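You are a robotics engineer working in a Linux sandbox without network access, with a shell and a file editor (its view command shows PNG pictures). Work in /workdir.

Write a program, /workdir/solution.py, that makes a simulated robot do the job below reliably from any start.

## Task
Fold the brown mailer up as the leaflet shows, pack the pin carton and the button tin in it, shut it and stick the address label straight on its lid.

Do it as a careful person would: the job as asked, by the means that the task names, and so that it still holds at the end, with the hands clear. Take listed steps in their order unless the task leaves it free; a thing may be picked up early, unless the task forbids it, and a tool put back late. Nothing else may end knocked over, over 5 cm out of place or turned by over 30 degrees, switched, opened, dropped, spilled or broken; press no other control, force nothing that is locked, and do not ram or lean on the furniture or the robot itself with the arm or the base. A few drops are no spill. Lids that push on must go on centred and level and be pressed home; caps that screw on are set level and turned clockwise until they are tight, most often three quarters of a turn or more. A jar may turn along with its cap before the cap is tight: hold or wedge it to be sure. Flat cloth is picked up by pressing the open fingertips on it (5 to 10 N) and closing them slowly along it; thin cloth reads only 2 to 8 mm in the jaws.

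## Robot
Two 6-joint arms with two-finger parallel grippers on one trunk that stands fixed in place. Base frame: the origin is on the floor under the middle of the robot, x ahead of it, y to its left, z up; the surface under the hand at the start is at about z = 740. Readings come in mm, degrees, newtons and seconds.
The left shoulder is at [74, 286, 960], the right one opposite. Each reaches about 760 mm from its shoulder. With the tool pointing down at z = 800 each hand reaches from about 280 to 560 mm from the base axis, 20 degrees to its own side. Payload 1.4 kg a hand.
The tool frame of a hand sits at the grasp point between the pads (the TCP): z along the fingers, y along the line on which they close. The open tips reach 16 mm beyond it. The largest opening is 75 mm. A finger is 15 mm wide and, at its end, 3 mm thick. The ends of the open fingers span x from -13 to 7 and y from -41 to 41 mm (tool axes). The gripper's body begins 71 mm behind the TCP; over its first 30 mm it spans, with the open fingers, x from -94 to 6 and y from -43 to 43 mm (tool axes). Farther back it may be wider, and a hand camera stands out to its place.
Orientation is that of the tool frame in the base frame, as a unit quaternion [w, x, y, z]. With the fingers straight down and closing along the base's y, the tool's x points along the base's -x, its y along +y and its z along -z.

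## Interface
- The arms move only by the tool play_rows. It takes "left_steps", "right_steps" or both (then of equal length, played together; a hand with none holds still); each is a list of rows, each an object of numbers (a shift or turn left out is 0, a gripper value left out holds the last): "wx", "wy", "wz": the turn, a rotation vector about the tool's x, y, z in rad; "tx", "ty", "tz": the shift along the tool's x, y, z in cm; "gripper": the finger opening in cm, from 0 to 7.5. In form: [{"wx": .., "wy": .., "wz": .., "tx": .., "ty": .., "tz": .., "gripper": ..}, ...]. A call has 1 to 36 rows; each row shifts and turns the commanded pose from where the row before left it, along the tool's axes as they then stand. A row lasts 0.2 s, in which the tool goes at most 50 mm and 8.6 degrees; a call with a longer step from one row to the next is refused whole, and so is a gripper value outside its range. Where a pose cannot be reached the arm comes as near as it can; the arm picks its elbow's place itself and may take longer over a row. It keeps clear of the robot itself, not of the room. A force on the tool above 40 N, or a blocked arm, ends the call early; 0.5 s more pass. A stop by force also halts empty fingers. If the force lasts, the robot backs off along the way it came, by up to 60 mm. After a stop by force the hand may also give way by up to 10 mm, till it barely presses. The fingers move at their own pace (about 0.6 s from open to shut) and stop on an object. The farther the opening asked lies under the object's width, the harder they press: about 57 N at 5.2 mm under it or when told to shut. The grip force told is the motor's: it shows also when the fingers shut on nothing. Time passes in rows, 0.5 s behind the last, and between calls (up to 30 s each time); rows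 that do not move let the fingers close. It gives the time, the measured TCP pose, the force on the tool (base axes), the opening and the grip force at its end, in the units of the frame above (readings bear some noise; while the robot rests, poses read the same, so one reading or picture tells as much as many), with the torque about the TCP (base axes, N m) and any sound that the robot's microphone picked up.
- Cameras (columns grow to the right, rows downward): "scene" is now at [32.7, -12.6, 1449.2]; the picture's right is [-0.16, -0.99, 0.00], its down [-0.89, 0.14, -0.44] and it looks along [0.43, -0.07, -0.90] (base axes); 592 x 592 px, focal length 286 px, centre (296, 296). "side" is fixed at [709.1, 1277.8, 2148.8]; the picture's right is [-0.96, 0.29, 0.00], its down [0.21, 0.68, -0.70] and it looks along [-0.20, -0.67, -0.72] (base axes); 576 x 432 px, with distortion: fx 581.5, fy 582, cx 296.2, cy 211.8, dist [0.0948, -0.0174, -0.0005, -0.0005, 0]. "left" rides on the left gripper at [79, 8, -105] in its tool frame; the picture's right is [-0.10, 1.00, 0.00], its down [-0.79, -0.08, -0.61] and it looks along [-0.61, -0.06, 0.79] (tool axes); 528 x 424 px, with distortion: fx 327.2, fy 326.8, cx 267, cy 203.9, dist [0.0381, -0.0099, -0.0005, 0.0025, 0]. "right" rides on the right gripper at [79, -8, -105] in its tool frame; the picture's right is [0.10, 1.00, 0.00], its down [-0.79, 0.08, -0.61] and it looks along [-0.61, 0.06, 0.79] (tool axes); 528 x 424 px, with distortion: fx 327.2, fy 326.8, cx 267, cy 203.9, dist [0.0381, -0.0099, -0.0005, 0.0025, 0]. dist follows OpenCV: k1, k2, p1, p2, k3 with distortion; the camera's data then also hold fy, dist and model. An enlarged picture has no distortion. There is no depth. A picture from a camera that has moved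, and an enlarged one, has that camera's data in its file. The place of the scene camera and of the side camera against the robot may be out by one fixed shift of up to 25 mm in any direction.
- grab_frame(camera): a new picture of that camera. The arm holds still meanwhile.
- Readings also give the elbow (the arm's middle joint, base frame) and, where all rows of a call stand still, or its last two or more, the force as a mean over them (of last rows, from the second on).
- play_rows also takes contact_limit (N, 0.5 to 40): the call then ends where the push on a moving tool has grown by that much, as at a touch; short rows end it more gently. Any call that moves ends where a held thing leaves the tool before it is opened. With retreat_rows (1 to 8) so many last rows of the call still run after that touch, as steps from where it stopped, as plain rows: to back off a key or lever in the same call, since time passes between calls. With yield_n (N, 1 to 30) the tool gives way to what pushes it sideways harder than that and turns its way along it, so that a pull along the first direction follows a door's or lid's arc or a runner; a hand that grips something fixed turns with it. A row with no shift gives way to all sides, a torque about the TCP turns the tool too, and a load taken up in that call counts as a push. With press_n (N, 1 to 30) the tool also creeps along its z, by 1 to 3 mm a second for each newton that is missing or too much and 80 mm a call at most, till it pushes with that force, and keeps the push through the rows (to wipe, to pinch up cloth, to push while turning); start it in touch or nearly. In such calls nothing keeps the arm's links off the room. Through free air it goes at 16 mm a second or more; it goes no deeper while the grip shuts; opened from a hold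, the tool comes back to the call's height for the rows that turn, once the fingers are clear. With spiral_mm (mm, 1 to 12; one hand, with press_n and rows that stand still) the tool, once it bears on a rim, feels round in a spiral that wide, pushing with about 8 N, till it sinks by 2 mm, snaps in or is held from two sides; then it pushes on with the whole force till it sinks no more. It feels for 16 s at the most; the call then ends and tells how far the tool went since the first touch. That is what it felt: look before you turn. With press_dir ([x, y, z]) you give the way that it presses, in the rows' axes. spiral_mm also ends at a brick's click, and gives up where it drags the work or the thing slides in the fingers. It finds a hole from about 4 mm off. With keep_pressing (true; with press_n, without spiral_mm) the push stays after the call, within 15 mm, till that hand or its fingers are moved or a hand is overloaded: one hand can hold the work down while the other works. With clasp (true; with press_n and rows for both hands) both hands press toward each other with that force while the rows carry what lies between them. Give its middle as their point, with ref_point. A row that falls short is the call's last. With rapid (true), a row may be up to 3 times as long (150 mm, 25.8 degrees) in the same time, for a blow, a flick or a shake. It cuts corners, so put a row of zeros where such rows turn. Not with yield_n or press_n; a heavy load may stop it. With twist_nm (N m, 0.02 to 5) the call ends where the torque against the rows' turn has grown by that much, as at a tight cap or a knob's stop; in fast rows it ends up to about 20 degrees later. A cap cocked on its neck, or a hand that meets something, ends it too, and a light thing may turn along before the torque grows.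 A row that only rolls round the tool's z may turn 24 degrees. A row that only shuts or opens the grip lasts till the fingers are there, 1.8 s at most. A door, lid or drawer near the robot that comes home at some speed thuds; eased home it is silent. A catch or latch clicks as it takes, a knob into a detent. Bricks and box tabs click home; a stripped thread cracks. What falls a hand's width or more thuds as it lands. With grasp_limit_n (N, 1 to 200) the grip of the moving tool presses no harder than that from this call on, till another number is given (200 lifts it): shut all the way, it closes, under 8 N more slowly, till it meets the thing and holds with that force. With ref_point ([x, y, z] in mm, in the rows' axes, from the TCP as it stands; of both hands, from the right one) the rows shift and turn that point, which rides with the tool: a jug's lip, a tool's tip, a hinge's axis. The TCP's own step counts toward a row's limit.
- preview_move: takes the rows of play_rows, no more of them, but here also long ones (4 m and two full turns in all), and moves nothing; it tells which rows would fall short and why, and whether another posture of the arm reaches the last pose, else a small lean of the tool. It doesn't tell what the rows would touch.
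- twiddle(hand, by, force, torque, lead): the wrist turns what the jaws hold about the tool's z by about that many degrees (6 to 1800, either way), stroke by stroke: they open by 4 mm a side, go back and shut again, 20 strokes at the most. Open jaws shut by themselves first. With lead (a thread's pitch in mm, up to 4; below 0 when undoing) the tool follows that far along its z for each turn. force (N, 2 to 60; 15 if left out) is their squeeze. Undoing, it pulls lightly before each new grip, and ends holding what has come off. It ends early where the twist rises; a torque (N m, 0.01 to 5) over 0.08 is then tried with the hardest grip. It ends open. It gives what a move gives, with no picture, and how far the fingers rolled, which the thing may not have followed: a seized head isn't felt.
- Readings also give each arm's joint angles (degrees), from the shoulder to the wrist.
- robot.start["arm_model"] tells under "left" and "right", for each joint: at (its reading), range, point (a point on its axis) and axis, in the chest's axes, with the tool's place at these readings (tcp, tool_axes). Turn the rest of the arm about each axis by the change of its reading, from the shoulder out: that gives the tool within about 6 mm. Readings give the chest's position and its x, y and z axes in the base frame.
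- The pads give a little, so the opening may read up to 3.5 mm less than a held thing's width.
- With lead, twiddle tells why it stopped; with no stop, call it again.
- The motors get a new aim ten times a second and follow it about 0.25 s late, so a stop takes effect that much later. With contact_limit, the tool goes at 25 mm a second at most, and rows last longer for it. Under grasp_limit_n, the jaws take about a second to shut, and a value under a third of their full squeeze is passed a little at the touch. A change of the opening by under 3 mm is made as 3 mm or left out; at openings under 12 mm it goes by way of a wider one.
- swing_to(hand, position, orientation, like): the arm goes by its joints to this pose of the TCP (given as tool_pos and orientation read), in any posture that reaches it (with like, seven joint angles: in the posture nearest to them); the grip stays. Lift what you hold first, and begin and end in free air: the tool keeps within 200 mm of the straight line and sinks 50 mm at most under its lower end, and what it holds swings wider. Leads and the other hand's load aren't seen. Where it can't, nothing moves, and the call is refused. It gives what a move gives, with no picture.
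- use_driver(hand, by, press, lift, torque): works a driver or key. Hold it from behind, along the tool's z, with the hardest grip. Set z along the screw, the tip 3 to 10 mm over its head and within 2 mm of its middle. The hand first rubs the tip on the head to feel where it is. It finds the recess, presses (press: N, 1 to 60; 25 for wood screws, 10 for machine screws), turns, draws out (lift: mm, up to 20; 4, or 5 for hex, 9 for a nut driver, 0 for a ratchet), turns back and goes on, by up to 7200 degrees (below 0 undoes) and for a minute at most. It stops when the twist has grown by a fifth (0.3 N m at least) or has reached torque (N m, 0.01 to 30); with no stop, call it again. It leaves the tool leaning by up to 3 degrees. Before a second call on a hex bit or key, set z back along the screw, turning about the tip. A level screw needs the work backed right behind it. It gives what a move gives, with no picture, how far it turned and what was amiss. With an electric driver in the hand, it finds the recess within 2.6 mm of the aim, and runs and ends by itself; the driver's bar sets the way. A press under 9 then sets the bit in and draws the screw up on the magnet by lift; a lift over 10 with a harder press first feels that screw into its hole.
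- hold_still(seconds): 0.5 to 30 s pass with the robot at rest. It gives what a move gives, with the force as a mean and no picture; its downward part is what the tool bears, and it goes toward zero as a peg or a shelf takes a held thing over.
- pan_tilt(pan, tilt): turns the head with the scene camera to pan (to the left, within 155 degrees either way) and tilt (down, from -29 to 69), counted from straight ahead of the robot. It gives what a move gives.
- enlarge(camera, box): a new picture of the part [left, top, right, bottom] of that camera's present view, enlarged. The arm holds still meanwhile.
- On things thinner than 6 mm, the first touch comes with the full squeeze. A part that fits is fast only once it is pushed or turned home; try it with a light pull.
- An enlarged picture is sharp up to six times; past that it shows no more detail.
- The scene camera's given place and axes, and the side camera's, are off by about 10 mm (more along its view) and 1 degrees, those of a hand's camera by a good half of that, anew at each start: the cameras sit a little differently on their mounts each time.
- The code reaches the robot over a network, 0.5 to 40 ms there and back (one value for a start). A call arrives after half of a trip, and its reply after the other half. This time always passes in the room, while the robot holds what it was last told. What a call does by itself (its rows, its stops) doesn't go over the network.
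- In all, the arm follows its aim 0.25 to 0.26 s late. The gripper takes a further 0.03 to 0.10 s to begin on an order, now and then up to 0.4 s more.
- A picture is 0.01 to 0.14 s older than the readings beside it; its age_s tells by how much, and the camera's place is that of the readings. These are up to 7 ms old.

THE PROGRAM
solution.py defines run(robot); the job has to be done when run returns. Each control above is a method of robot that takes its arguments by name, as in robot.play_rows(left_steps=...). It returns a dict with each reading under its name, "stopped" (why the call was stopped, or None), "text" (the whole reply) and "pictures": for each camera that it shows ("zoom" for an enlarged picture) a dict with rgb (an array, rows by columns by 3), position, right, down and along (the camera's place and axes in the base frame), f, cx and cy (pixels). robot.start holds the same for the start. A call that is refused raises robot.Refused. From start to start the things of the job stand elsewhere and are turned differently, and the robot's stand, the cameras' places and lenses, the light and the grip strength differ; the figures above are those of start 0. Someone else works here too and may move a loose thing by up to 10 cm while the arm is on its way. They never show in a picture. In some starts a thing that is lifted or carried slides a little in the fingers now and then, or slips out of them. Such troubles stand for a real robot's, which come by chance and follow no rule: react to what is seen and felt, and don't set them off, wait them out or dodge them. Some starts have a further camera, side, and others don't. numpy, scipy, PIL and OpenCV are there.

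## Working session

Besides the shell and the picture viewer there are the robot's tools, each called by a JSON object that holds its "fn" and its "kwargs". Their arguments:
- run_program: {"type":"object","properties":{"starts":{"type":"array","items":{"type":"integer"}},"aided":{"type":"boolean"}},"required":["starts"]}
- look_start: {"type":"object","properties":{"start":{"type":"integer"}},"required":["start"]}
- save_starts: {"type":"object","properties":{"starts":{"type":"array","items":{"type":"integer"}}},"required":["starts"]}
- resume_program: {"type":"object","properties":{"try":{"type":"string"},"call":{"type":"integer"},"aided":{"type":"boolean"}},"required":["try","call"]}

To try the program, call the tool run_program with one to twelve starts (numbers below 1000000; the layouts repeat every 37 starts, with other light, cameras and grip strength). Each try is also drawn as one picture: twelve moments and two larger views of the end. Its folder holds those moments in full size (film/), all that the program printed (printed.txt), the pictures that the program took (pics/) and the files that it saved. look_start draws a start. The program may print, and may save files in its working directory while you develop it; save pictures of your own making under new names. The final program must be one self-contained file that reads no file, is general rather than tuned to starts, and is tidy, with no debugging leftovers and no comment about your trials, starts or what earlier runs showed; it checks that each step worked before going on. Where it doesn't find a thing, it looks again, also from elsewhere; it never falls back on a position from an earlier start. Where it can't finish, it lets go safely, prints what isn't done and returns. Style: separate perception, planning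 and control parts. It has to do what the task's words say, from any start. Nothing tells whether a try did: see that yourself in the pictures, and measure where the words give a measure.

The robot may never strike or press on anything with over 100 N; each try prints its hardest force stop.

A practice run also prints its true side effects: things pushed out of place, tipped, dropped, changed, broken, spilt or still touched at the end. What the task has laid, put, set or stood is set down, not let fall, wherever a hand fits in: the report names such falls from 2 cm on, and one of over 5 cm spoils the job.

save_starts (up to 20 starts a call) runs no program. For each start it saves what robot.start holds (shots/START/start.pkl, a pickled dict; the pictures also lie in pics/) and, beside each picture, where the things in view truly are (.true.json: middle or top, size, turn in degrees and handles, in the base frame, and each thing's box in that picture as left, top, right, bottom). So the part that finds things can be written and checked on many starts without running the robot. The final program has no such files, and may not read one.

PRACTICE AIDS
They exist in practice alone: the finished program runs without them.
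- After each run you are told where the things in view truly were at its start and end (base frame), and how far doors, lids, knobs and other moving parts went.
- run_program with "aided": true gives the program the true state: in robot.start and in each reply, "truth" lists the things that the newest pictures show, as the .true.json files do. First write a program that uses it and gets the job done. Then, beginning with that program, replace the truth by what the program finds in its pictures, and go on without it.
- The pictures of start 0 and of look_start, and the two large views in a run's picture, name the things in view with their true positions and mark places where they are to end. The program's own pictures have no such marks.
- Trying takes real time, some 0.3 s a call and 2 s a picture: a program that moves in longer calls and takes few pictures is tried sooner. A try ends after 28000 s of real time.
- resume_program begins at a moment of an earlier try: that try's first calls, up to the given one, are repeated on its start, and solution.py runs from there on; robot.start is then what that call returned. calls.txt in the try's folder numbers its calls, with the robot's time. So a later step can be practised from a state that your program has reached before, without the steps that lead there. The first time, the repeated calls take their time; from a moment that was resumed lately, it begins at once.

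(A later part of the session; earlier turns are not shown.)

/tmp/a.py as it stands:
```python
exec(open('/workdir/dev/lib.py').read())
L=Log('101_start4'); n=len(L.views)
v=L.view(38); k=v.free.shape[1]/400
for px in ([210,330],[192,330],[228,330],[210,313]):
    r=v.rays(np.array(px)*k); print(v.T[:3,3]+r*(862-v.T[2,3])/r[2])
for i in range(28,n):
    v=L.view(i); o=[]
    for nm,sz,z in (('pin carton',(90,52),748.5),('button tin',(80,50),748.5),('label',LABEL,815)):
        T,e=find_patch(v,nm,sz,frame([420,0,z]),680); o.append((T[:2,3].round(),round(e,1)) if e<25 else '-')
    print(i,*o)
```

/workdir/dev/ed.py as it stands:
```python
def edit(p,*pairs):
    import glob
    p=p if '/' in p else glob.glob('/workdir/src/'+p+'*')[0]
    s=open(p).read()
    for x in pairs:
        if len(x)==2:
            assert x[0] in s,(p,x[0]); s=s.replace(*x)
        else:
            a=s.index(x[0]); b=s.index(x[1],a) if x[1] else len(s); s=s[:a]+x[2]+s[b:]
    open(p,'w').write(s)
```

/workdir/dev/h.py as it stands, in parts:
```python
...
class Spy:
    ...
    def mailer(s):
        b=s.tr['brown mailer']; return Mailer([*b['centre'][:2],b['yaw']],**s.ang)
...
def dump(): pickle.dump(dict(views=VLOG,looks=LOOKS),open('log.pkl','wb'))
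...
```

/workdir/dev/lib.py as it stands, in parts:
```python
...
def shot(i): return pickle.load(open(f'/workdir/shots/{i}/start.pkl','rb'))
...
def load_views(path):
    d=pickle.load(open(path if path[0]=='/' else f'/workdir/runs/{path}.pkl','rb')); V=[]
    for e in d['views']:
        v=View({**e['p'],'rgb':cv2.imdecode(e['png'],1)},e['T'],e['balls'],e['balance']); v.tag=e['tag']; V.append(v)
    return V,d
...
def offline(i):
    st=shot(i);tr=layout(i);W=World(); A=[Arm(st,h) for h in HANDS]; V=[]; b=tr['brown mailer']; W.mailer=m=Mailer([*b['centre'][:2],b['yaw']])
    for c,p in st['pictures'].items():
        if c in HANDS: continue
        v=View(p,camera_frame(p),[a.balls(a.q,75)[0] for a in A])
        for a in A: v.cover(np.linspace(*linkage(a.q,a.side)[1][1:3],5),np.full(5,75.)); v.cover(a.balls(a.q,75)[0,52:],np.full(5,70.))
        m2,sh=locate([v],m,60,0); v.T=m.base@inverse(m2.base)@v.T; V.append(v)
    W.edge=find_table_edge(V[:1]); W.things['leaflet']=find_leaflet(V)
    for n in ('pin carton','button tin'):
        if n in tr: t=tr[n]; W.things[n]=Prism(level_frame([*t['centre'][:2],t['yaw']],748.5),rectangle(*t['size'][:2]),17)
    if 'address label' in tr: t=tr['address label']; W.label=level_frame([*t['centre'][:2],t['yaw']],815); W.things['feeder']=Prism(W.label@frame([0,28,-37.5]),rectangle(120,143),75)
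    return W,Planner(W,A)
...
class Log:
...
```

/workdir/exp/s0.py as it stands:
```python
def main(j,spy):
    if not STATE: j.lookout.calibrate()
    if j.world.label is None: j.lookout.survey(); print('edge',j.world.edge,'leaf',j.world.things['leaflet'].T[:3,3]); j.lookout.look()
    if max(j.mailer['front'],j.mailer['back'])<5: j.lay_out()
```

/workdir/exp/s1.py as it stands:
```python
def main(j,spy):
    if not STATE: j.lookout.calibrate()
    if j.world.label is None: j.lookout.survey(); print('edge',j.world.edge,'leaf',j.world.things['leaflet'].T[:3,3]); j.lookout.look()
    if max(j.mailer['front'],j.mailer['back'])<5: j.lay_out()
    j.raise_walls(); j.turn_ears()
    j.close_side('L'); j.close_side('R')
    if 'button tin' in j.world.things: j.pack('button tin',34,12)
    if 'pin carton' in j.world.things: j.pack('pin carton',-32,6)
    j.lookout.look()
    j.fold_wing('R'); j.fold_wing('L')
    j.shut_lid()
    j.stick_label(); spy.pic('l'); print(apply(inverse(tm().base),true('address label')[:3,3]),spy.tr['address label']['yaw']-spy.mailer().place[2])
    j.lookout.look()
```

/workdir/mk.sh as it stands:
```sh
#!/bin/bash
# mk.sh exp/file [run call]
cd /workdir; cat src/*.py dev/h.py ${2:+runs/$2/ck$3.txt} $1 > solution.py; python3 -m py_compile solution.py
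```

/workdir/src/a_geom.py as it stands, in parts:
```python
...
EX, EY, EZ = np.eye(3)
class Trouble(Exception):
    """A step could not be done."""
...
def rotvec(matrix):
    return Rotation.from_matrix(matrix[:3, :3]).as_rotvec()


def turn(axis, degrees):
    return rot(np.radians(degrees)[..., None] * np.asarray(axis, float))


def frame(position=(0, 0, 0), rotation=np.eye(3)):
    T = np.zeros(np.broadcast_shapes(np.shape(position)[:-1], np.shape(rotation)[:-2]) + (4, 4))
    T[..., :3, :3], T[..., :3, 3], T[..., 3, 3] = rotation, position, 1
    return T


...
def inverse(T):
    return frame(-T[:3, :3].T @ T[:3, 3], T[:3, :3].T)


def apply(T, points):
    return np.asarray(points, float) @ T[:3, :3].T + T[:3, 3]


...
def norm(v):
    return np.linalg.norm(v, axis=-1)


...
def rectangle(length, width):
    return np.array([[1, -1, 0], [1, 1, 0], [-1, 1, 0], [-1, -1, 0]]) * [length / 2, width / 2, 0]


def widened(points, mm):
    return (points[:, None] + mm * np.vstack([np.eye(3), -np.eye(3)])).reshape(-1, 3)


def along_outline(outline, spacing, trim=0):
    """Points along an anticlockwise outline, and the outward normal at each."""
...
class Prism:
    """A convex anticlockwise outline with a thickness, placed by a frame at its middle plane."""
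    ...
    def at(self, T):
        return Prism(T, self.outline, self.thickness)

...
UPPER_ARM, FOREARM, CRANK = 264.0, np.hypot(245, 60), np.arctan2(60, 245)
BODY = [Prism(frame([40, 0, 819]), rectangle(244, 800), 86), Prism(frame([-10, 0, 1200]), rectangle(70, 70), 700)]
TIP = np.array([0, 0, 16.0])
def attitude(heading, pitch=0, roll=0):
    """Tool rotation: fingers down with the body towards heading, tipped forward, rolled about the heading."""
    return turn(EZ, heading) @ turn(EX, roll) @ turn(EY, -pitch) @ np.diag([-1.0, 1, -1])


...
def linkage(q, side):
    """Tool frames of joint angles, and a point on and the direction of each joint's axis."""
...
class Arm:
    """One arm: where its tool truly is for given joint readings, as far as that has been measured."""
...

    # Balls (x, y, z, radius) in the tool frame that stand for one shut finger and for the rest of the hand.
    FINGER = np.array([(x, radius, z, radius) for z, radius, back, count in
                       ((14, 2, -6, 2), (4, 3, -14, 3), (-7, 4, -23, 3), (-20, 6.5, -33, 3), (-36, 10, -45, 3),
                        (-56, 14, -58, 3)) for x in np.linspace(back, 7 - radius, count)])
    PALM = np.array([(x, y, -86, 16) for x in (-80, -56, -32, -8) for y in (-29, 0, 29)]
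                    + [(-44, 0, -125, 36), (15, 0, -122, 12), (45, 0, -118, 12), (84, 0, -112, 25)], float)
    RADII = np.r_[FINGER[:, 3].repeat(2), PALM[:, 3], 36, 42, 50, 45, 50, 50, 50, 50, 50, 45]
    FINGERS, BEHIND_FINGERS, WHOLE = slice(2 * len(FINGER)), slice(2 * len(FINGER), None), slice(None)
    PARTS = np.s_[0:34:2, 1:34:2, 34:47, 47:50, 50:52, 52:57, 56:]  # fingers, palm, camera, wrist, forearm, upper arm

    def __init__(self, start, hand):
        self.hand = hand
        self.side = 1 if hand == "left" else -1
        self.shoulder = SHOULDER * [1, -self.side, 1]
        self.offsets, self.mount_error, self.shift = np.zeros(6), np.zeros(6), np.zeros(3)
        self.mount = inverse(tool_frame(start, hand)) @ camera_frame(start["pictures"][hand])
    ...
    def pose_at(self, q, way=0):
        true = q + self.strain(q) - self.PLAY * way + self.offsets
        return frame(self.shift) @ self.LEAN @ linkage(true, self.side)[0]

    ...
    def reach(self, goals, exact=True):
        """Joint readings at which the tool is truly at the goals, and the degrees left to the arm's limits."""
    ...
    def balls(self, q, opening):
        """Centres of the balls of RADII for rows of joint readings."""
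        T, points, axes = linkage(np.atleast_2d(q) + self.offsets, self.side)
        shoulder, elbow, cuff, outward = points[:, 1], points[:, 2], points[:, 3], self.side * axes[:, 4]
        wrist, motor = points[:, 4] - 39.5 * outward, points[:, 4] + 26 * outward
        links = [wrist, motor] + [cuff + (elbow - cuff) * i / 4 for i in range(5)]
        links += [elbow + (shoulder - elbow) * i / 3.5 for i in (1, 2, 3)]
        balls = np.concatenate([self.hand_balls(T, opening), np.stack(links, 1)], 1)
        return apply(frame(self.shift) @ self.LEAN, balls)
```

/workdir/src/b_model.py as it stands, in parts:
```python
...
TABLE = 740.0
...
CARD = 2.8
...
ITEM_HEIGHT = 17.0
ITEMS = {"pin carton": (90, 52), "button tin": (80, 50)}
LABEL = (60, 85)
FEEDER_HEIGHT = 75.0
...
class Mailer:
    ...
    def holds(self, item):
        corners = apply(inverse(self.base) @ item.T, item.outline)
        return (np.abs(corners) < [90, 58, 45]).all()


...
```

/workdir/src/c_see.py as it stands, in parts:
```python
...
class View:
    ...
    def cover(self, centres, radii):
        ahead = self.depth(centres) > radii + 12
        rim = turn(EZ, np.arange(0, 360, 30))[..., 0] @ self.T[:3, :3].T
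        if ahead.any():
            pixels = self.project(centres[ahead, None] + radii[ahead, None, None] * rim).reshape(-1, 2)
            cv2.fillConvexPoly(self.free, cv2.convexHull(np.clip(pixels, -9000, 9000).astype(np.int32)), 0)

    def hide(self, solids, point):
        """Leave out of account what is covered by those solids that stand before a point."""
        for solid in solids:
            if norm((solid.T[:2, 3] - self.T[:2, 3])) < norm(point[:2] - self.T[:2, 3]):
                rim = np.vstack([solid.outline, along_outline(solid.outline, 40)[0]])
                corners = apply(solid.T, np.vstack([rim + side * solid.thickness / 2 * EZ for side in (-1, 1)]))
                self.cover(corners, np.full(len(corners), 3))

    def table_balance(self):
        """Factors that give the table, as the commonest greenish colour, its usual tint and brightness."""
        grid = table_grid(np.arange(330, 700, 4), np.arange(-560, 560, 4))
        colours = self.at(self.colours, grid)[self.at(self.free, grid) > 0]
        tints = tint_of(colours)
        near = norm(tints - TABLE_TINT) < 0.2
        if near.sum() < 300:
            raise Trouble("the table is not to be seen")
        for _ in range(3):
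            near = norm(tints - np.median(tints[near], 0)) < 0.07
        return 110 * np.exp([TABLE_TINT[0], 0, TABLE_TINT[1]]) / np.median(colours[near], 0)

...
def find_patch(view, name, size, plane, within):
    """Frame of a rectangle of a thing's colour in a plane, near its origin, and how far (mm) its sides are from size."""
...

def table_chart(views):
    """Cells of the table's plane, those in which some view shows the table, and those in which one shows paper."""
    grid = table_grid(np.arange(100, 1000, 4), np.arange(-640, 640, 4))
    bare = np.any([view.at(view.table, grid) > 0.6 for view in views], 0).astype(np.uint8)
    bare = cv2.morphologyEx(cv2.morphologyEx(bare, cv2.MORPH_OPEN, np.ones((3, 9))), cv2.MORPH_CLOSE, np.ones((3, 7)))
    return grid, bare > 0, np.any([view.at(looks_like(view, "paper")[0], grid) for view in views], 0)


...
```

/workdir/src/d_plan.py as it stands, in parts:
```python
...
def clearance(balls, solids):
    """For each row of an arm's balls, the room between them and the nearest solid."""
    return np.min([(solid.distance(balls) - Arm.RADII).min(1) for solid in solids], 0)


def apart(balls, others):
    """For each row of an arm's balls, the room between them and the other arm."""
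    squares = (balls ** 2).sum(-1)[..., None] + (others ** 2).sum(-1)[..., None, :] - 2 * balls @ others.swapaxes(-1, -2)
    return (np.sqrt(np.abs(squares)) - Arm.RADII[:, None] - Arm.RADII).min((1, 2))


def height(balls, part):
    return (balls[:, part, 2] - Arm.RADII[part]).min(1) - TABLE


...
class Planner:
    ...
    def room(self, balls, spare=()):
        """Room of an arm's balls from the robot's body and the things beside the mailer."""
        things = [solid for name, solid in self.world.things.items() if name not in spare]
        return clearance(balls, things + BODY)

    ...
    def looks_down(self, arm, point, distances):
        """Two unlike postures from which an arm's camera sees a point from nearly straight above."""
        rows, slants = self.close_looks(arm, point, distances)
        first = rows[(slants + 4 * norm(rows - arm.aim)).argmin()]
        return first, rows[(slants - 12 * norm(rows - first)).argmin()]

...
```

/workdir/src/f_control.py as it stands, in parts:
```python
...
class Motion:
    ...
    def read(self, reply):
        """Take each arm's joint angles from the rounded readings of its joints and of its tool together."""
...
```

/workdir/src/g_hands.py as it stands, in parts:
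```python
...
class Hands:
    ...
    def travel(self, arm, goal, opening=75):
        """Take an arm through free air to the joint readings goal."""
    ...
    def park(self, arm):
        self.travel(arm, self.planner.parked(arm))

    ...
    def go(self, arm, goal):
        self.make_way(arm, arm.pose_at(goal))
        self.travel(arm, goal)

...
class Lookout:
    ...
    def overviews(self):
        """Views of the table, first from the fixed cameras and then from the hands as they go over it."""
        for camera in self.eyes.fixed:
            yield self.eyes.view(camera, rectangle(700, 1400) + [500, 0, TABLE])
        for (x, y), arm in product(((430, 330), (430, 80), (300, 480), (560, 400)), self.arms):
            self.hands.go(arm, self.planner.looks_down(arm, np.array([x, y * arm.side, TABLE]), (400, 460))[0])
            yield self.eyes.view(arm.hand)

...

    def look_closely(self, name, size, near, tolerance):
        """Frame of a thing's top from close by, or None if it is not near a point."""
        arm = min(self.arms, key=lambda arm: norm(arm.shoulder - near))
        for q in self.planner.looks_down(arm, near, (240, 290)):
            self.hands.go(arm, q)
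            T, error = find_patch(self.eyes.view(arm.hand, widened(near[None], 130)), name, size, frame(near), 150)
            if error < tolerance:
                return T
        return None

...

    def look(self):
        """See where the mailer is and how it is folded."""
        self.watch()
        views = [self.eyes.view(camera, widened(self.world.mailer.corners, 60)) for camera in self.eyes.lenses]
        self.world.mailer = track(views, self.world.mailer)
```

```bash
cd /workdir && export OMP_NUM_THREADS=1 && sed -i "s/e\['T'\],e\['balls'\],e\['balance'\])/e['T'],[np.pad(b,((0,60-len(b)),(0,0)),'edge') for b in e['balls']],e['balance'])/" dev/lib.py && sed -i 's/v.cover(a.balls(a.q,75)\[0,52:\]/v.cover(a.balls(a.q,75)[0,52:57]/' dev/lib.py && python3 /tmp/a.py
```

```text
[-49.2  -3.  862. ]
[-46.3  41.9 862. ]
[-52.1 -47.8 862. ]
[-11.8  -5.9 862. ]
28 (array([374., 335.]), 3.9) - (array([ 269., -407.]), 8.0)
29 (array([401., 371.]), 2.7) (array([247., 283.]), 5.4) (array([ 298., -378.]), 2.5)
30 (array([394., 347.]), 1.8) (array([241., 269.]), 3.0) (array([409., 471.]), 7.6)
31 (array([392., 367.]), 3.0) (array([231., 289.]), 22.7) (array([402., 373.]), 7.6)
32 (array([ 266., -374.]), 21.4) - (array([ 650., -178.]), 2.9)
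33 (array([402., 371.]), 2.7) (array([247., 283.]), 6.6) (array([ 298., -378.]), 2.0)
34 (array([396., 367.]), 2.4) - (array([391., 360.]), 14.1)
35 (array([393., 369.]), 2.3) (array([242., 286.]), 3.2) (array([385., 363.]), 12.0)
36 (array([394., 347.]), 2.9) (array([242., 270.]), 0.3) (array([ 313., -379.]), 6.1)
37 (array([ 292., -379.]), 21.4) - (array([ 296., -379.]), 2.9)
38 (array([402., 371.]), 2.7) (array([247., 283.]), 6.3) (array([ 298., -378.]), 2.0)
39 (array([394., 347.]), 3.7) (array([242., 270.]), 0.3) (array([ 313., -379.]), 6.1)
40 (array([392., 370.]), 3.9) - (array([398., 350.]), 5.6)
41 (array([ 684., -127.]), 4.4) - (array([ 296., -384.]), 5.3)
42 - (array([246., 287.]), 4.6) -
43 - - -
44 - - -
45 (array([ 294., -360.]), 21.4) - (array([ 296., -379.]), 2.9)
46 (array([391., 371.]), 2.6) - (array([399., 370.]), 8.2)
47 (array([ 296., -378.]), 22.1) - -
```

```bash
cd /workdir && export OMP_NUM_THREADS=1 && cat > /tmp/e.py <<'E'
exec(open('/workdir/dev/ed.py').read())
edit('a',('Prism(frame([-10, 0, 1200]), rectangle(70, 70), 700)','Prism(frame([-40, 0, 1200]), rectangle(100, 90), 700)'))
edit('c',('def table_chart','def table_chart','''def find_thing(view, name, near, within):
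    """Frame of an item or of the label, and its error in size; the label's y leads onto its dark feeder."""
    T, error = find_patch(view, name, ITEMS.get(name, LABEL), frame(near), within)
    if T is None or name in ITEMS:
        return T, error
    red, blue = np.moveaxis(view.tint, -1, 0)
    grey = (blue > -0.1) & (abs(red) < 0.2) & (view.colours[..., 1] < 150)
    around = np.array([[-42, 28, 0], [-42, 55, 0], [0, 60, 0], [42, 55, 0], [42, 28, 0]])
    ways = [T, T @ frame(rotation=turn(EZ, 180))]
    counts = [view.at(grey, apply(each, around)).sum() for each in ways]
    return ways[np.argmax(counts)], error if max(counts) > 2 else np.inf


'''),('    def hide(self','    def table_balance','''    def hide(self, solid):
        """Leave out of account what a solid covers."""
        rim = np.vstack([solid.outline, along_outline(solid.outline, 40)[0]])
        corners = apply(solid.T, np.vstack([rim + share * solid.thickness * EZ for share in np.linspace(-0.5, 0.5, 5)]))
        self.cover(corners, np.full(len(corners), 3))

'''))
edit('g',('    def look_closely','    def look(self)','''    def spot(self, view, name, near, within):
        view.hide(self.world.things["leaflet"])
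        return find_thing(view, name, near, within)

    def find(self, name, z, last, tolerance):
        """Frame of a thing, which is looked for from close by: where it was last seen, then wherever it seems to be."""
        def guesses():
            if last is not None:
                yield np.r_[last[:2, 3], z]
            for view in self.overviews():
                T, error = self.spot(view, name, [420, 0, z], 680)
                if error < 18:
                    yield T[:3, 3]

        for near in guesses():
            arm = min(self.arms, key=lambda arm: norm(arm.shoulder - near))
            for q in self.planner.looks_down(arm, near, (240, 290)):
                self.hands.go(arm, q)
                T, error = self.spot(self.eyes.view(arm.hand, widened(near[None], 130)), name, near, 150)
                if error < tolerance:
                    return T
        raise Trouble(f"the {name} is not to be seen")

    def find_item(self, name):
        world, last = self.world, self.world.things.get(name)
        packed = last is not None and world.mailer.holds(last)
        T = self.find(name, TABLE + ITEM_HEIGHT / 2 + CARD * packed, last and last.T, 16 if packed else 7)
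        world.things[name] = Prism(T, rectangle(*ITEMS[name]), ITEM_HEIGHT)

    def find_label(self):
        world = self.world
        world.label = self.find("label", TABLE + FEEDER_HEIGHT, world.label, 5)
        world.things["feeder"] = Prism(world.label @ frame([0, 28, -FEEDER_HEIGHT / 2]), rectangle(120, 143), FEEDER_HEIGHT)

'''))
E
python3 /tmp/e.py; ./mk.sh exp/s0.py
```

```text
(no output)
```

{"fn": "run_program", "kwargs": {"starts": [4,18], "aided": true}}

```text
start 4: the program ran to its end; ended at 225 s after 109 calls; force stops 0; side effects: none; picture: runs/102_start4/film.png
truly, at the start (base frame, mm): brown mailer middle [403.0, -144.0, 741.0], turned 21.0 degrees; pin carton middle [405.0, 366.0, 748.0], turned 141.0 degrees; brown mailer inside top [401.0, -141.0, 743.0], turned 21.0 degrees; button tin middle [256.0, 284.0, 748.0], turned 147.0 degrees; address label middle [305.0, -378.0, 815.0], turned -91.0 degrees; brown mailer left front ear middle [325.0, -261.0, 741.0], turned to -0.0 degrees (shut 90.0, open 0.0); brown mailer left outer wall middle [288.0, -188.0, 741.0], turned to -0.0 degrees (shut 90.0, open 0.0); brown mailer tuck flap middle [317.0, 82.0, 741.0], turned to -0.0 degrees (shut 90.0, open 0.0); brown mailer left wall top middle [258.0, -199.0, 741.0], turned to 0.0 degrees (shut 90.0, open 0.0); brown mailer front wall middle [432.0, -222.0, 741.0], turned to 0.0 degrees (shut 90.0, open 0.0); brown mailer left inner wall middle [228.0, -210.0, 741.0], turned to 0.0 degrees (shut 90.0, open 0.0); label feeder middle [346.0, -378.0, 777.0], turned -91.0 degrees; brown mailer left back ear middle [268.0, -108.0, 741.0], turned to 0.0 degrees (shut 90.0, open 0.0); brown mailer lid middle [345.0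, 10.0, 741.0], turned to -0.0 degrees (shut 90.0, open 0.0); brown mailer back wall middle [373.0, -66.0, 741.0], turned to -0.0 degrees (shut 90.0, open 0.0); brown mailer right lid wing middle [441.0, 47.0, 741.0], turned to 0.0 degrees (shut 90.0, open 0.0)
truly, at the end (base frame, mm): brown mailer middle [351.0, -23.0, 742.0], turned -77.0 degrees; pin carton middle [405.0, 366.0, 748.0], turned 141.0 degrees; brown mailer inside top [355.0, -22.0, 743.0], turned -77.0 degrees; button tin middle [256.0, 284.0, 748.0], turned 147.0 degrees; address label middle [305.0, -378.0, 815.0], turned -91.0 degrees; brown mailer left inner wall middle [310.0, 159.0, 742.0], turned to 0.0 degrees (shut 90.0, open 0.0); brown mailer left wall top middle [317.0, 128.0, 742.0], turned to 0.0 degrees (shut 90.0, open 0.0); brown mailer right front ear middle [297.0, -152.0, 742.0], turned to 0.0 degrees (shut 90.0, open 0.0); brown mailer right wall top middle [386.0, -174.0, 742.0], turned to -0.1 degrees (shut 90.0, open 0.0); brown mailer left outer wall middle [324.0, 96.0, 742.0], turned to 0.0 degrees (shut 90.0, open 0.0); brown mailer right inner wall middle [393.0, -205.0, 741.0], turned to 0.1 degrees (shut 90.0, open 0.0); brown mailer right outer wall middle [379.0, -142.0, 742.0], turned to 0.0 degrees (shut 90.0, open 0.0); brown mailer left back ear middle [406.0, 106.0, 742.0], turned to 0.0 degrees (shut 90.0, open 0.0); brown mailer left front ear middle [246.0, 69.0, 742.0], turned to 0.0 degrees (shut 90.0, open 0.0); label feeder middle [346.0, -378.0, 777.0], turned -91.0 degrees; brown mailer right back ear middle [457.0, -115.0, 742.0], turned to 0.0 degrees (shut 90.0, open 0.0)
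truly, parts that move: brown mailer left front ear turns from 90 (shut) to 0 (open) degrees: -0 at the start, -0 to -0 on the way, 0 at the end; brown mailer left outer wall turns from 90 (shut) to 0 (open) degrees: -0 at the start, -0 to -0 on the way, 0 at the end; brown mailer tuck flap turns from 90 (shut) to 0 (open) degrees: -0 at the start, -0.1 to -0 on the way, 0 at the end; brown mailer left wall top turns from 90 (shut) to 0 (open) degrees: 0 at the start, 0 to 0 on the way, 0 at the end; brown mailer front wall turns from 90 (shut) to 0 (open) degrees: 0 at the start, 0 to 0 on the way, 0 at the end; brown mailer left inner wall turns from 90 (shut) to 0 (open) degrees: 0 at the start, 0 to 0 on the way, 0 at the end; brown mailer left back ear turns from 90 (shut) to 0 (open) degrees: 0 at the start, 0 to 0 on the way, 0 at the end; brown mailer lid turns from 90 (shut) to 0 (open) degrees: -0 at the start, -0 to -0 on the way, -0 at the end
cal [ 395.2 -144.2   20.8] [ 403. -144.   21.] 116
    address label err [ 0.8 -0.1] 1.2 at [ 297. -378.  815.]
    pin carton err [3.4 2. ] 0.2 at [399. 366. 748.]
    button tin err [2.7 3.1] 0.3 at [249. 284. 748.]
edge [   1.    0. -164.] leaf [ 692.5 -148.   846.3]
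#81 t=143    
#96 t=192 [323. -46. -62.]   
#109 t=225 [343. -23. -77.]   
real 208 cpu 17

start 18: the program ran to its end; ended at 42 s after 21 calls; force stops 0; side effects: none; picture: runs/102_start18/film.png
truly, at the start (base frame, mm): brown mailer middle [303.0, 5.0, 741.0], turned 34.0 degrees; pin carton middle [417.0, 452.0, 748.0], turned 88.0 degrees; brown mailer inside top [301.0, 9.0, 743.0], turned 34.0 degrees; button tin middle [336.0, 335.0, 748.0], turned 142.0 degrees; address label middle [376.0, -358.0, 815.0], turned -126.0 degrees; brown mailer front wall middle [349.0, -63.0, 741.0], turned to 0.0 degrees (shut 90.0, open 0.0); brown mailer right lid wing middle [298.0, 200.0, 741.0], turned to 0.0 degrees (shut 90.0, open 0.0); brown mailer left front ear middle [254.0, -126.0, 741.0], turned to -0.0 degrees (shut 90.0, open 0.0); brown mailer right back ear middle [353.0, 136.0, 741.0], turned to 0.0 degrees (shut 90.0, open 0.0); brown mailer left outer wall middle [201.0, -63.0, 741.0], turned to -0.0 degrees (shut 90.0, open 0.0); brown mailer lid middle [212.0, 142.0, 741.0], turned to -0.0 degrees (shut 90.0, open 0.0); brown mailer right front ear middle [443.0, 1.0, 741.0], turned to -0.0 degrees (shut 90.0, open 0.0); brown mailer left wall top middle [175.0, -81.0, 741.0], turned to -0.0 degrees (shut 90.0, open 0.0); brown mailer tuck flap middle [169.0, 207.0, 741.0], turned to -0.0 degrees (shut 90.0, open 0.0); brown mailer back wall middle [257.0, 75.0, 741.0], turned to -0.0 degrees (shut 90.0, open 0.0); brown mailer right outer wall middle [405.0, 73.0, 741.0], turned to -0.0 degrees (shut 90.0, open 0.0)
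truly, at the end (base frame, mm): brown mailer middle [303.0, 5.0, 741.0], turned 34.0 degrees; pin carton middle [417.0, 452.0, 748.0], turned 88.0 degrees; brown mailer inside top [301.0, 9.0, 743.0], turned 34.0 degrees; button tin middle [336.0, 335.0, 748.0], turned 142.0 degrees; address label middle [376.0, -358.0, 815.0], turned -126.0 degrees; brown mailer tuck flap middle [169.0, 207.0, 741.0], turned to -0.0 degrees (shut 90.0, open 0.0); brown mailer lid middle [212.0, 142.0, 741.0], turned to -0.0 degrees (shut 90.0, open 0.0); brown mailer right lid wing middle [298.0, 200.0, 741.0], turned to 0.0 degrees (shut 90.0, open 0.0); brown mailer left lid wing middle [126.0, 85.0, 741.0], turned to 0.0 degrees (shut 90.0, open 0.0); brown mailer back wall middle [257.0, 75.0, 741.0], turned to -0.0 degrees (shut 90.0, open 0.0); brown mailer right back ear middle [353.0, 136.0, 741.0], turned to 0.0 degrees (shut 90.0, open 0.0); label feeder middle [409.0, -381.0, 777.0], turned -126.0 degrees; brown mailer left back ear middle [164.0, 10.0, 741.0], turned to 0.0 degrees (shut 90.0, open 0.0); brown mailer right outer wall middle [405.0, 73.0, 741.0], turned to -0.0 degrees (shut 90.0, open 0.0); brown mailer left outer wall middle [201.0, -63.0, 741.0], turned to -0.0 degrees (shut 90.0, open 0.0); brown mailer right wall top middle [432.0, 91.0, 741.0], turned to 0.0 degrees (shut 90.0, open 0.0)
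truly, parts that move: brown mailer front wall turns from 90 (shut) to 0 (open) degrees: 0 at the start, 0 to 0 on the way, 0 at the end; brown mailer right lid wing turns from 90 (shut) to 0 (open) degrees: 0 at the start, 0 to 0 on the way, 0 at the end; brown mailer left front ear turns from 90 (shut) to 0 (open) degrees: -0 at the start, -0 to -0 on the way, -0 at the end; brown mailer right back ear turns from 90 (shut) to 0 (open) degrees: 0 at the start, 0 to 0 on the way, 0 at the end; brown mailer left outer wall turns from 90 (shut) to 0 (open) degrees: -0 at the start, -0 to -0 on the way, -0 at the end; brown mailer lid turns from 90 (shut) to 0 (open) degrees: -0 at the start, -0 to -0 on the way, -0 at the end; brown mailer right front ear turns from 90 (shut) to 0 (open) degrees: -0 at the start, -0 to -0 on the way, -0 at the end; brown mailer left wall top turns from 90 (shut) to 0 (open) degrees: -0 at the start, -0 to -0 on the way, -0 at the end
   ! 18 ["left hand out of reach, approached as far as the arm can: row 8 (row 8: the arm would meet the robot's body; short by 6.0 mm and 6.0 degrees)"]
   ! 20 ["left hand out of reach, approached as far as the arm can: row 5 (row 5: the arm would meet the robot's body; short by 4.0 mm and 5.0 degrees)"]
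e(f"the {arm.hand} arm is blocked")
<run_path>.Trouble: the left arm is blocked

real 29 cpu 4
```

```bash
cd /workdir && export OMP_NUM_THREADS=1 && cat runs/102_start18/calls.txt | tr '\n' ' '; cat > /tmp/a.py <<'E'
exec(open('/workdir/dev/lib.py').read())
L=Log('102_start18')
for e in L.views: print(e['n'],e['T'][:3,3],e['balls'][0][[0,49,50,51,52,56]].round().tolist())
E
python3 /tmp/a.py; cat > exp/b1.py <<'E'
def main(j,spy):
    rng=np.random.default_rng(1); out=[]; a=j.arms[0]; j.hands.park(j.arms[1]); j.hands.travel(a,a.reach(frame([300,250,1000],attitude(0,10)))[0])
    P=j.planner; n=0
    while len(out)<500:
        q=rng.uniform(np.radians([-30,-70,15,-85,10,-115]),np.radians([115,70,170,85,170,115]))
        B=a.balls(q,75); r=clearance(B,BODY)[0]
        if r<0 or height(B,Arm.WHOLE)[0]<0 or a.reach(a.pose_at(q))[1]<3 or abs(a.reach(a.pose_at(q))[0]-q).max()>.1: continue
        own=(norm(B[0,:50,None]-np.vstack([B[0,54:],a.shoulder,a.shoulder-60*EZ]))-Arm.RADII[:50,None]-50).min()
        if min(r,own)>70 and rng.random()>.1: continue
        st=inverse(j.motion.command['left'])@linkage(q,1)[0]
        row=dict(zip(("wx","wy","wz","tx","ty","tz"),map(float,np.r_[rotvec(st),st[:3,3]/10])))
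        t=spy.preview_move(left_steps=[row])['text']; out.append((q,r,own,t[:400]))
    pickle.dump(out,open('b.pkl','wb'))
E
./mk.sh exp/b1.py
```

```text
1 3.6 s play_rows 2 7.1 s play_rows 3 7.2 s enlarge 4 8.0 s enlarge 5 12.7 s play_rows 6 17.4 s play_rows 7 17.4 s enlarge 8 20.4 s play_rows 9 20.4 s enlarge 10 24.4 s play_rows 11 24.4 s enlarge 12 27.3 s play_rows 13 27.3 s enlarge 14 30.9 s play_rows 15 30.9 s enlarge 16 34.1 s play_rows 17 34.1 s enlarge 18 36.3 s play_rows 19 38.4 s play_rows 20 40.0 s play_rows 21 42.1 s play_rows 3 [  27.2    4.1 1444.7] [[389.0, 186.0, 995.0], [290.0, 277.0, 1081.0], [340.0, 189.0, 1177.0], [399.0, 166.0, 1195.0], [321.0, 197.0, 1248.0], [87.0, 288.0, 1225.0]]
4 [ 435.1 1524.8 1221.9] [[389.0, 186.0, 995.0], [290.0, 277.0, 1081.0], [340.0, 189.0, 1177.0], [399.0, 166.0, 1195.0], [321.0, 197.0, 1248.0], [87.0, 288.0, 1225.0]]
7 [ 253.7   68.5 1120.6] [[244.0, 25.0, 976.0], [251.0, 74.0, 1128.0], [132.0, 2.0, 1126.0], [148.0, -61.0, 1117.0], [133.0, -8.0, 1199.0], [73.0, 236.0, 1221.0]]
9 [425.  104.1 960.8] [[339.0, 44.0, 857.0], [430.0, 112.0, 970.0], [343.0, 34.0, 1045.0], [389.0, -8.0, 1025.0], [359.0, 18.0, 1116.0], [181.0, 185.0, 1180.0]]
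11 [260.  246.5 957.2] [[306.0, 150.0, 856.0], [253.0, 252.0, 966.0], [313.0, 154.0, 1044.0], [370.0, 121.0, 1045.0], [311.0, 154.0, 1118.0], [112.0, 268.0, 1221.0]]
13 [ 130.8  359.1 1075.1] [[219.0, 274.0, 994.0], [120.0, 364.0, 1082.0], [171.0, 275.0, 1176.0], [233.0, 262.0, 1192.0], [154.0, 279.0, 1248.0], [-80.0, 330.0, 1168.0]]
15 [297.9 356.1 999.2] [[304.0, 222.0, 934.0], [294.0, 367.0, 1000.0], [231.0, 287.0, 1095.0], [295.0, 282.0, 1106.0], [218.0, 288.0, 1168.0], [-31.0, 307.0, 1203.0]]
17 [ 227.6  258.7 1075.2] [[227.0, 149.0, 975.0], [227.0, 270.0, 1079.0], [100.0, 215.0, 1097.0], [125.0, 164.0, 1130.0], [83.0, 248.0, 1161.0], [-26.0, 472.0, 1120.0]]
```

{"fn": "run_program", "kwargs": {"starts": [18], "aided": true}}

```text
start 18: the program ran to its end; ended at 14 s after 502 calls; force stops 0; side effects: none; picture: runs/103_start18/film.png
truly, at the start (base frame, mm): brown mailer middle [303.0, 5.0, 741.0], turned 34.0 degrees; pin carton middle [417.0, 452.0, 748.0], turned 88.0 degrees; brown mailer inside top [301.0, 9.0, 743.0], turned 34.0 degrees; button tin middle [336.0, 335.0, 748.0], turned 142.0 degrees; address label middle [376.0, -358.0, 815.0], turned -126.0 degrees; brown mailer front wall middle [349.0, -63.0, 741.0], turned to 0.0 degrees (shut 90.0, open 0.0); brown mailer right lid wing middle [298.0, 200.0, 741.0], turned to 0.0 degrees (shut 90.0, open 0.0); brown mailer left front ear middle [254.0, -126.0, 741.0], turned to -0.0 degrees (shut 90.0, open 0.0); brown mailer right back ear middle [353.0, 136.0, 741.0], turned to 0.0 degrees (shut 90.0, open 0.0); brown mailer left outer wall middle [201.0, -63.0, 741.0], turned to -0.0 degrees (shut 90.0, open 0.0); brown mailer lid middle [212.0, 142.0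, 741.0], turned to -0.0 degrees (shut 90.0, open 0.0); brown mailer right front ear middle [443.0, 1.0, 741.0], turned to -0.0 degrees (shut 90.0, open 0.0); brown mailer left wall top middle [175.0, -81.0, 741.0], turned to -0.0 degrees (shut 90.0, open 0.0); brown mailer tuck flap middle [169.0, 207.0, 741.0], turned to -0.0 degrees (shut 90.0, open 0.0); brown mailer back wall middle [257.0, 75.0, 741.0], turned to -0.0 degrees (shut 90.0, open 0.0); brown mailer right outer wall middle [405.0, 73.0, 741.0], turned to -0.0 degrees (shut 90.0, open 0.0)
truly, at the end (base frame, mm): brown mailer middle [303.0, 5.0, 741.0], turned 34.0 degrees; pin carton middle [417.0, 452.0, 748.0], turned 88.0 degrees; brown mailer inside top [301.0, 9.0, 743.0], turned 34.0 degrees; button tin middle [336.0, 335.0, 748.0], turned 142.0 degrees; address label middle [376.0, -358.0, 815.0], turned -126.0 degrees; brown mailer right lid wing middle [298.0, 200.0, 741.0], turned to 0.0 degrees (shut 90.0, open 0.0); brown mailer right back ear middle [353.0, 136.0, 741.0], turned to 0.0 degrees (shut 90.0, open 0.0); label feeder middle [409.0, -381.0, 777.0], turned -126.0 degrees; brown mailer tuck flap middle [169.0, 207.0, 741.0], turned to -0.0 degrees (shut 90.0, open 0.0); brown mailer lid middle [212.0, 142.0, 741.0], turned to -0.0 degrees (shut 90.0, open 0.0); brown mailer back wall middle [257.0, 75.0, 741.0], turned to -0.0 degrees (shut 90.0, open 0.0); brown mailer right outer wall middle [405.0, 73.0, 741.0], turned to -0.0 degrees (shut 90.0, open 0.0); brown mailer right wall top middle [432.0, 91.0, 741.0], turned to 0.0 degrees (shut 90.0, open 0.0); brown mailer right inner wall middle [459.0, 109.0, 741.0], turned to 0.0 degrees (shut 90.0, open 0.0); brown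 mailer left lid wing middle [126.0, 85.0, 741.0], turned to 0.0 degrees (shut 90.0, open 0.0); brown mailer left back ear middle [164.0, 10.0, 741.0], turned to 0.0 degrees (shut 90.0, open 0.0)
truly, parts that move: brown mailer front wall turns from 90 (shut) to 0 (open) degrees: 0 at the start, 0 to 0 on the way, 0 at the end; brown mailer right lid wing turns from 90 (shut) to 0 (open) degrees: 0 at the start, 0 to 0 on the way, 0 at the end; brown mailer left front ear turns from 90 (shut) to 0 (open) degrees: -0 at the start, -0 to -0 on the way, -0 at the end; brown mailer right back ear turns from 90 (shut) to 0 (open) degrees: 0 at the start, 0 to 0 on the way, 0 at the end; brown mailer left outer wall turns from 90 (shut) to 0 (open) degrees: -0 at the start, -0 to -0 on the way, -0 at the end; brown mailer lid turns from 90 (shut) to 0 (open) degrees: -0 at the start, -0 to -0 on the way, -0 at the end; brown mailer right front ear turns from 90 (shut) to 0 (open) degrees: -0 at the start, -0 to -0 on the way, -0 at the end; brown mailer left wall top turns from 90 (shut) to 0 (open) degrees: -0 at the start, -0 to -0 on the way, -0 at the end
real 47 cpu 4
```

```bash
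cd /workdir && export OMP_NUM_THREADS=1 && cat > /tmp/a.py <<'E'
exec(open('/workdir/dev/lib.py').read())
from collections import Counter
o=pickle.load(open('runs/103_start18/b.pkl','rb'))
print(Counter(re.sub(r'[-\d.]+','N',t[:130]) for *_,t in o).most_common(6))
a=Arm(shot(18),'left')
for q,r,own,t in sorted(o,key=lambda e:e[2]):
    if 'body' in t or 'itself' in t or 'other arm' in t:
        B=a.balls(q,75)[0]; print(np.degrees(q).round(),round(r),round(own),B[0].round(),B[56].round(),t[t.find('would'):][:38])
print(np.histogram([e[2] for e in o],[-100,-40,-20,0,20,40,70,500])[0])
E
python3 /tmp/a.py | cut -c1-900 | head -70
```

```text
[('every row is in reach', 342), ('left hand would fall short: row N (row N: joint N at its end (N is at the shoulder); short by N mm and N degrees; another p', 52), ('left hand would fall short: row N (row N: joint N at its end (N is at the shoulder); short by N mm and N degrees; another ', 43), ("left hand would fall short: row N (row N: the arm would meet the robot's body; short by N mm and N degrees; no clear posture", 14), ('left hand would fall short: row N (row N: joint N at its end (N is at the shoulder); short by N mm and N degrees; no clear', 11), ("left hand would fall short: row N (row N: the arm would meet the robot's body; short by N mm and N degrees; no clear posture ", 8)]
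[ 48.  -5. 166.  84. 150.  68.] 18 -45 [135. 436. 984.] [  56.  301. 1224.] would fall short: row 1 (row 1: the ar
[103. -64. 151.  82. 108. -66.] 42 -42 [143. 188. 931.] [ 108.  511. 1078.] would fall short: row 1 (row 1: the ar
[ 31. -19. 158.  85. 145.  85.] 19 -39 [ 97. 428. 947.] [   2.  333. 1210.] would fall short: row 1 (row 1: the ar
[-17. -65. 152.  80.  89.  14.] 18 -36 [ 84. 332. 884.] [-151.  237. 1069.] would fall short: row 1 (row 1: the ar
[  7. -48. 164.  82. 135. -46.] 41 -32 [103. 463. 930.] [-116.  322. 1136.] would fall short: row 1 (row 1: the ar
[ -1. -33. 152.  73.  35. -13.] 48 -29 [110. 180. 912.] [ -67.  298. 1180.] would fall short: row 1 (row 1: the ar
[ 73. -49. 169.  80. 168.  65.] 11 -26 [218. 378. 965.] [   6.  471. 1134.] would fall short: row 1 (row 1: the ar
[ 87. -24. 161.  69. 127. -55.] 31 -25 [216. 254. 895.] [  53.  386. 1202.] would fall short: row 1 (row 1: the ar
[ 34. -41. 141.  77. 154.  16.] 82 -25 [ 205.  412. 1049.] [ -70.  386. 1157.] would fall short: row 1 (row 1: the ar
[ 68. -33. 157.  45. 161.  31.] 37 -24 [254. 291. 970.] [  10.  416. 1180.] would fall short: row 1 (row 1: the ar
[-20.   8. 135.  78.  53. -38.] 14 -24 [160. 265. 878.] [ 112.  320. 1223.] would fall short: row 1 (row 1: the ar
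[ 10. -37. 165.  29.  84.  17.] 15 -23 [212. 283. 817.] [ -78.  324. 1171.] would fall short: row 1 (row 1: the ar
[106.   9. 155.  72. 154.  -0.] 3 -23 [213. 182. 971.] [  39.  240. 1221.] would fall short: row 1 (row 1: the ar
[  35.  -11.  157.   72.  128. -104.] 7 -22 [197. 367. 866.] [  31.  318. 1219.] would fall short: row 1 (row 1: the ar
[ 70. -10. 165.  61. 161.  19.] 11 -20 [239. 333. 968.] [  48.  325. 1221.] would fall short: row 1 (row 1: the ar
[111.  -3. 162.  80. 154.  -9.] 19 -16 [216. 199. 989.] [  55.  295. 1224.] would fall short: row 1 (row 1: the ar
[ 58. -18. 154.  43. 167.  26.] 47 -13 [266. 310. 981.] [  25.  351. 1212.] would fall short: row 1 (row 1: the ar
[ 53. -64. 142.  81. 166.  76.] 70 -11 [ 203.  390. 1039.] [ -73.  474. 1073.] would fall short: row 1 (row 1: the ar
[ 33. -48. 142.  56. 162.   6.] 79 -8 [ 227.  410. 1081.] [ -91.  395. 1134.] would fall short: row 1 (row 1: the ar
[ 26. -35. 161.  26.  11.  31.] 61 -3 [ 86.  93. 949.] [ -60.  358. 1175.] would fall short: row 1 (row 1: the ar
[  5. -51. 163.   7.  11.  29.] 77 0 [193. 115. 985.] [-127.  316. 1123.] would fall short: row 1 (row 1: the ar
[ 49.   9. 143.  49. 135.  35.] 17 4 [238. 305. 876.] [  97.  254. 1222.] would fall short: row 1 (row 1: the ar
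[ -4. -25. 156.  68. 139. -54.] 54 14 [142. 478. 941.] [ -32.  294. 1200.] would fall short: row 1 (row 1: the ar
[ 45.  11. 140.  52.  17. -40.] 4 18 [ 70.  69. 872.] [ 108.  249. 1220.] would fall short: row 1 (row 1: the ar
[ 48. -52. 153.  56.  72.  37.] 23 19 [102. 185. 888.] [ -68.  439. 1122.] would fall short: row 1 (row 1: the ar
[40. 47. 95. 77. 40. 25.] 1 26 [165.  47. 860.] [ 220.  162. 1144.] would fall short: row 1 (row 1: the ar
[ 52. -60. 159.   9.  52.  13.] 46 37 [145.  49. 993.] [ -70.  463. 1092.] would fall short: row 1 (row 1: the ar
[105. -47. 142.  47.  49. -47.] 43 48 [-74.  99. 984.] [ 104.  468. 1141.] would fall short: row 1 (row 1: the ar
[103. -69. 169.  -5. 141.  -4.] 42 52 [ 184.   92. 1028.] [ 109.  521. 1056.] would fall short: row 1 (row 1: the ar
[ 86.  56.  35.  65.  12. -23.] 15 83 [ -70. -243. 1008.] [  75.   61. 1108.] would fall short: row 1 (row 1: the ar
[  42.   -7.  160.    3.   80. -104.] 7 112 [285.  96. 822.] [  48.  308. 1223.] would fall short: row 1 (row 1: the ar
[ 82.  -7.  82. -77. 126.  49.] 13 115 [ 192.   58. 1567.] [  55.  312. 1223.] would fall short: row 1 (row 1: the ar
[71. 29. 54. 36. 52. 79.] 60 118 [ 101. -251. 1142.] [ 105.  158. 1191.] would fall short: row 1 (row 1: the ar
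[ 72.  46.  53. -76.  98.  49.] 57 120 [ 261. -274. 1381.] [ 121.  101. 1146.] would fall short: row 1 (row 1: the ar
[ 82.  59.  43.  35. 113. -55.] 25 129 [ 268. -331.  953.] [  92.   56. 1097.] would fall short: row 1 (row 1: the ar
[ 79. -22.  58.  30.  49. -29.] 3 130 [  23.   40. 1524.] [  42.  376. 1206.] would fall short: row 1 (row 1: the ar
[ 87.  34.  48.  24. 125. -87.] 10 135 [ 229. -293. 1253.] [  67.  133. 1180.] would fall short: row 1 (row 1: the ar
[ 82.  57.  65. -27. 146.  81.] 30 139 [ 290. -349.  968.] [  94.   62. 1107.] would fall short: row 1 (row 1: the ar
[ 59. -18.  61.  11.  45.   7.] 19 140 [ 105.   13. 1526.] [  25.  352. 1212.] would fall short: row 1 (row 1: the ar
[ 83.  51.  70. -49. 115.  32.] 27 141 [ 234. -386. 1073.] [  87.   77. 1128.] would fall short: row 1 (row 1: the ar
[ 78.  50.  45.  -8.  43. -31.] 44 144 [ 109. -412. 1171.] [ 104.   83. 1132.] would fall short: row 1 (row 1: the ar
[  3  12  10  20  47 108 300]
```

```bash
cd /workdir && export OMP_NUM_THREADS=1 && cat > /tmp/e.py <<'E'
exec(open('/workdir/dev/ed.py').read())
edit('a',('i / 3.5 for i in (1, 2, 3)','i / 3 for i in (1, 2, 3)'),('FINGERS, BEHIND_FINGERS, WHOLE = slice(2 * len(FINGER)), slice(2 * len(FINGER), None), slice(None)','FINGERS, BEHIND_FINGERS, HAND, UPPER, WHOLE = np.s_[:34, 34:, :50, 56:, :]'))
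edit('d',('''from the robot's body and the things beside the mailer."""''','''from the robot's body, from the arm itself and from the things beside the mailer."""'''),('        return clearance(balls, things + BODY)','''        own = norm(balls[:, Arm.HAND, None] - balls[:, None, Arm.UPPER]) - Arm.RADII[Arm.HAND, None] - 66
        return np.minimum(clearance(balls, things + BODY), own.min((1, 2)))'''))
E
python3 /tmp/e.py; ./mk.sh exp/s1.py; (timeout 1500 python3 dev/off.py > /tmp/off.txt 2>&1 &)
```

```text
(no output)
```

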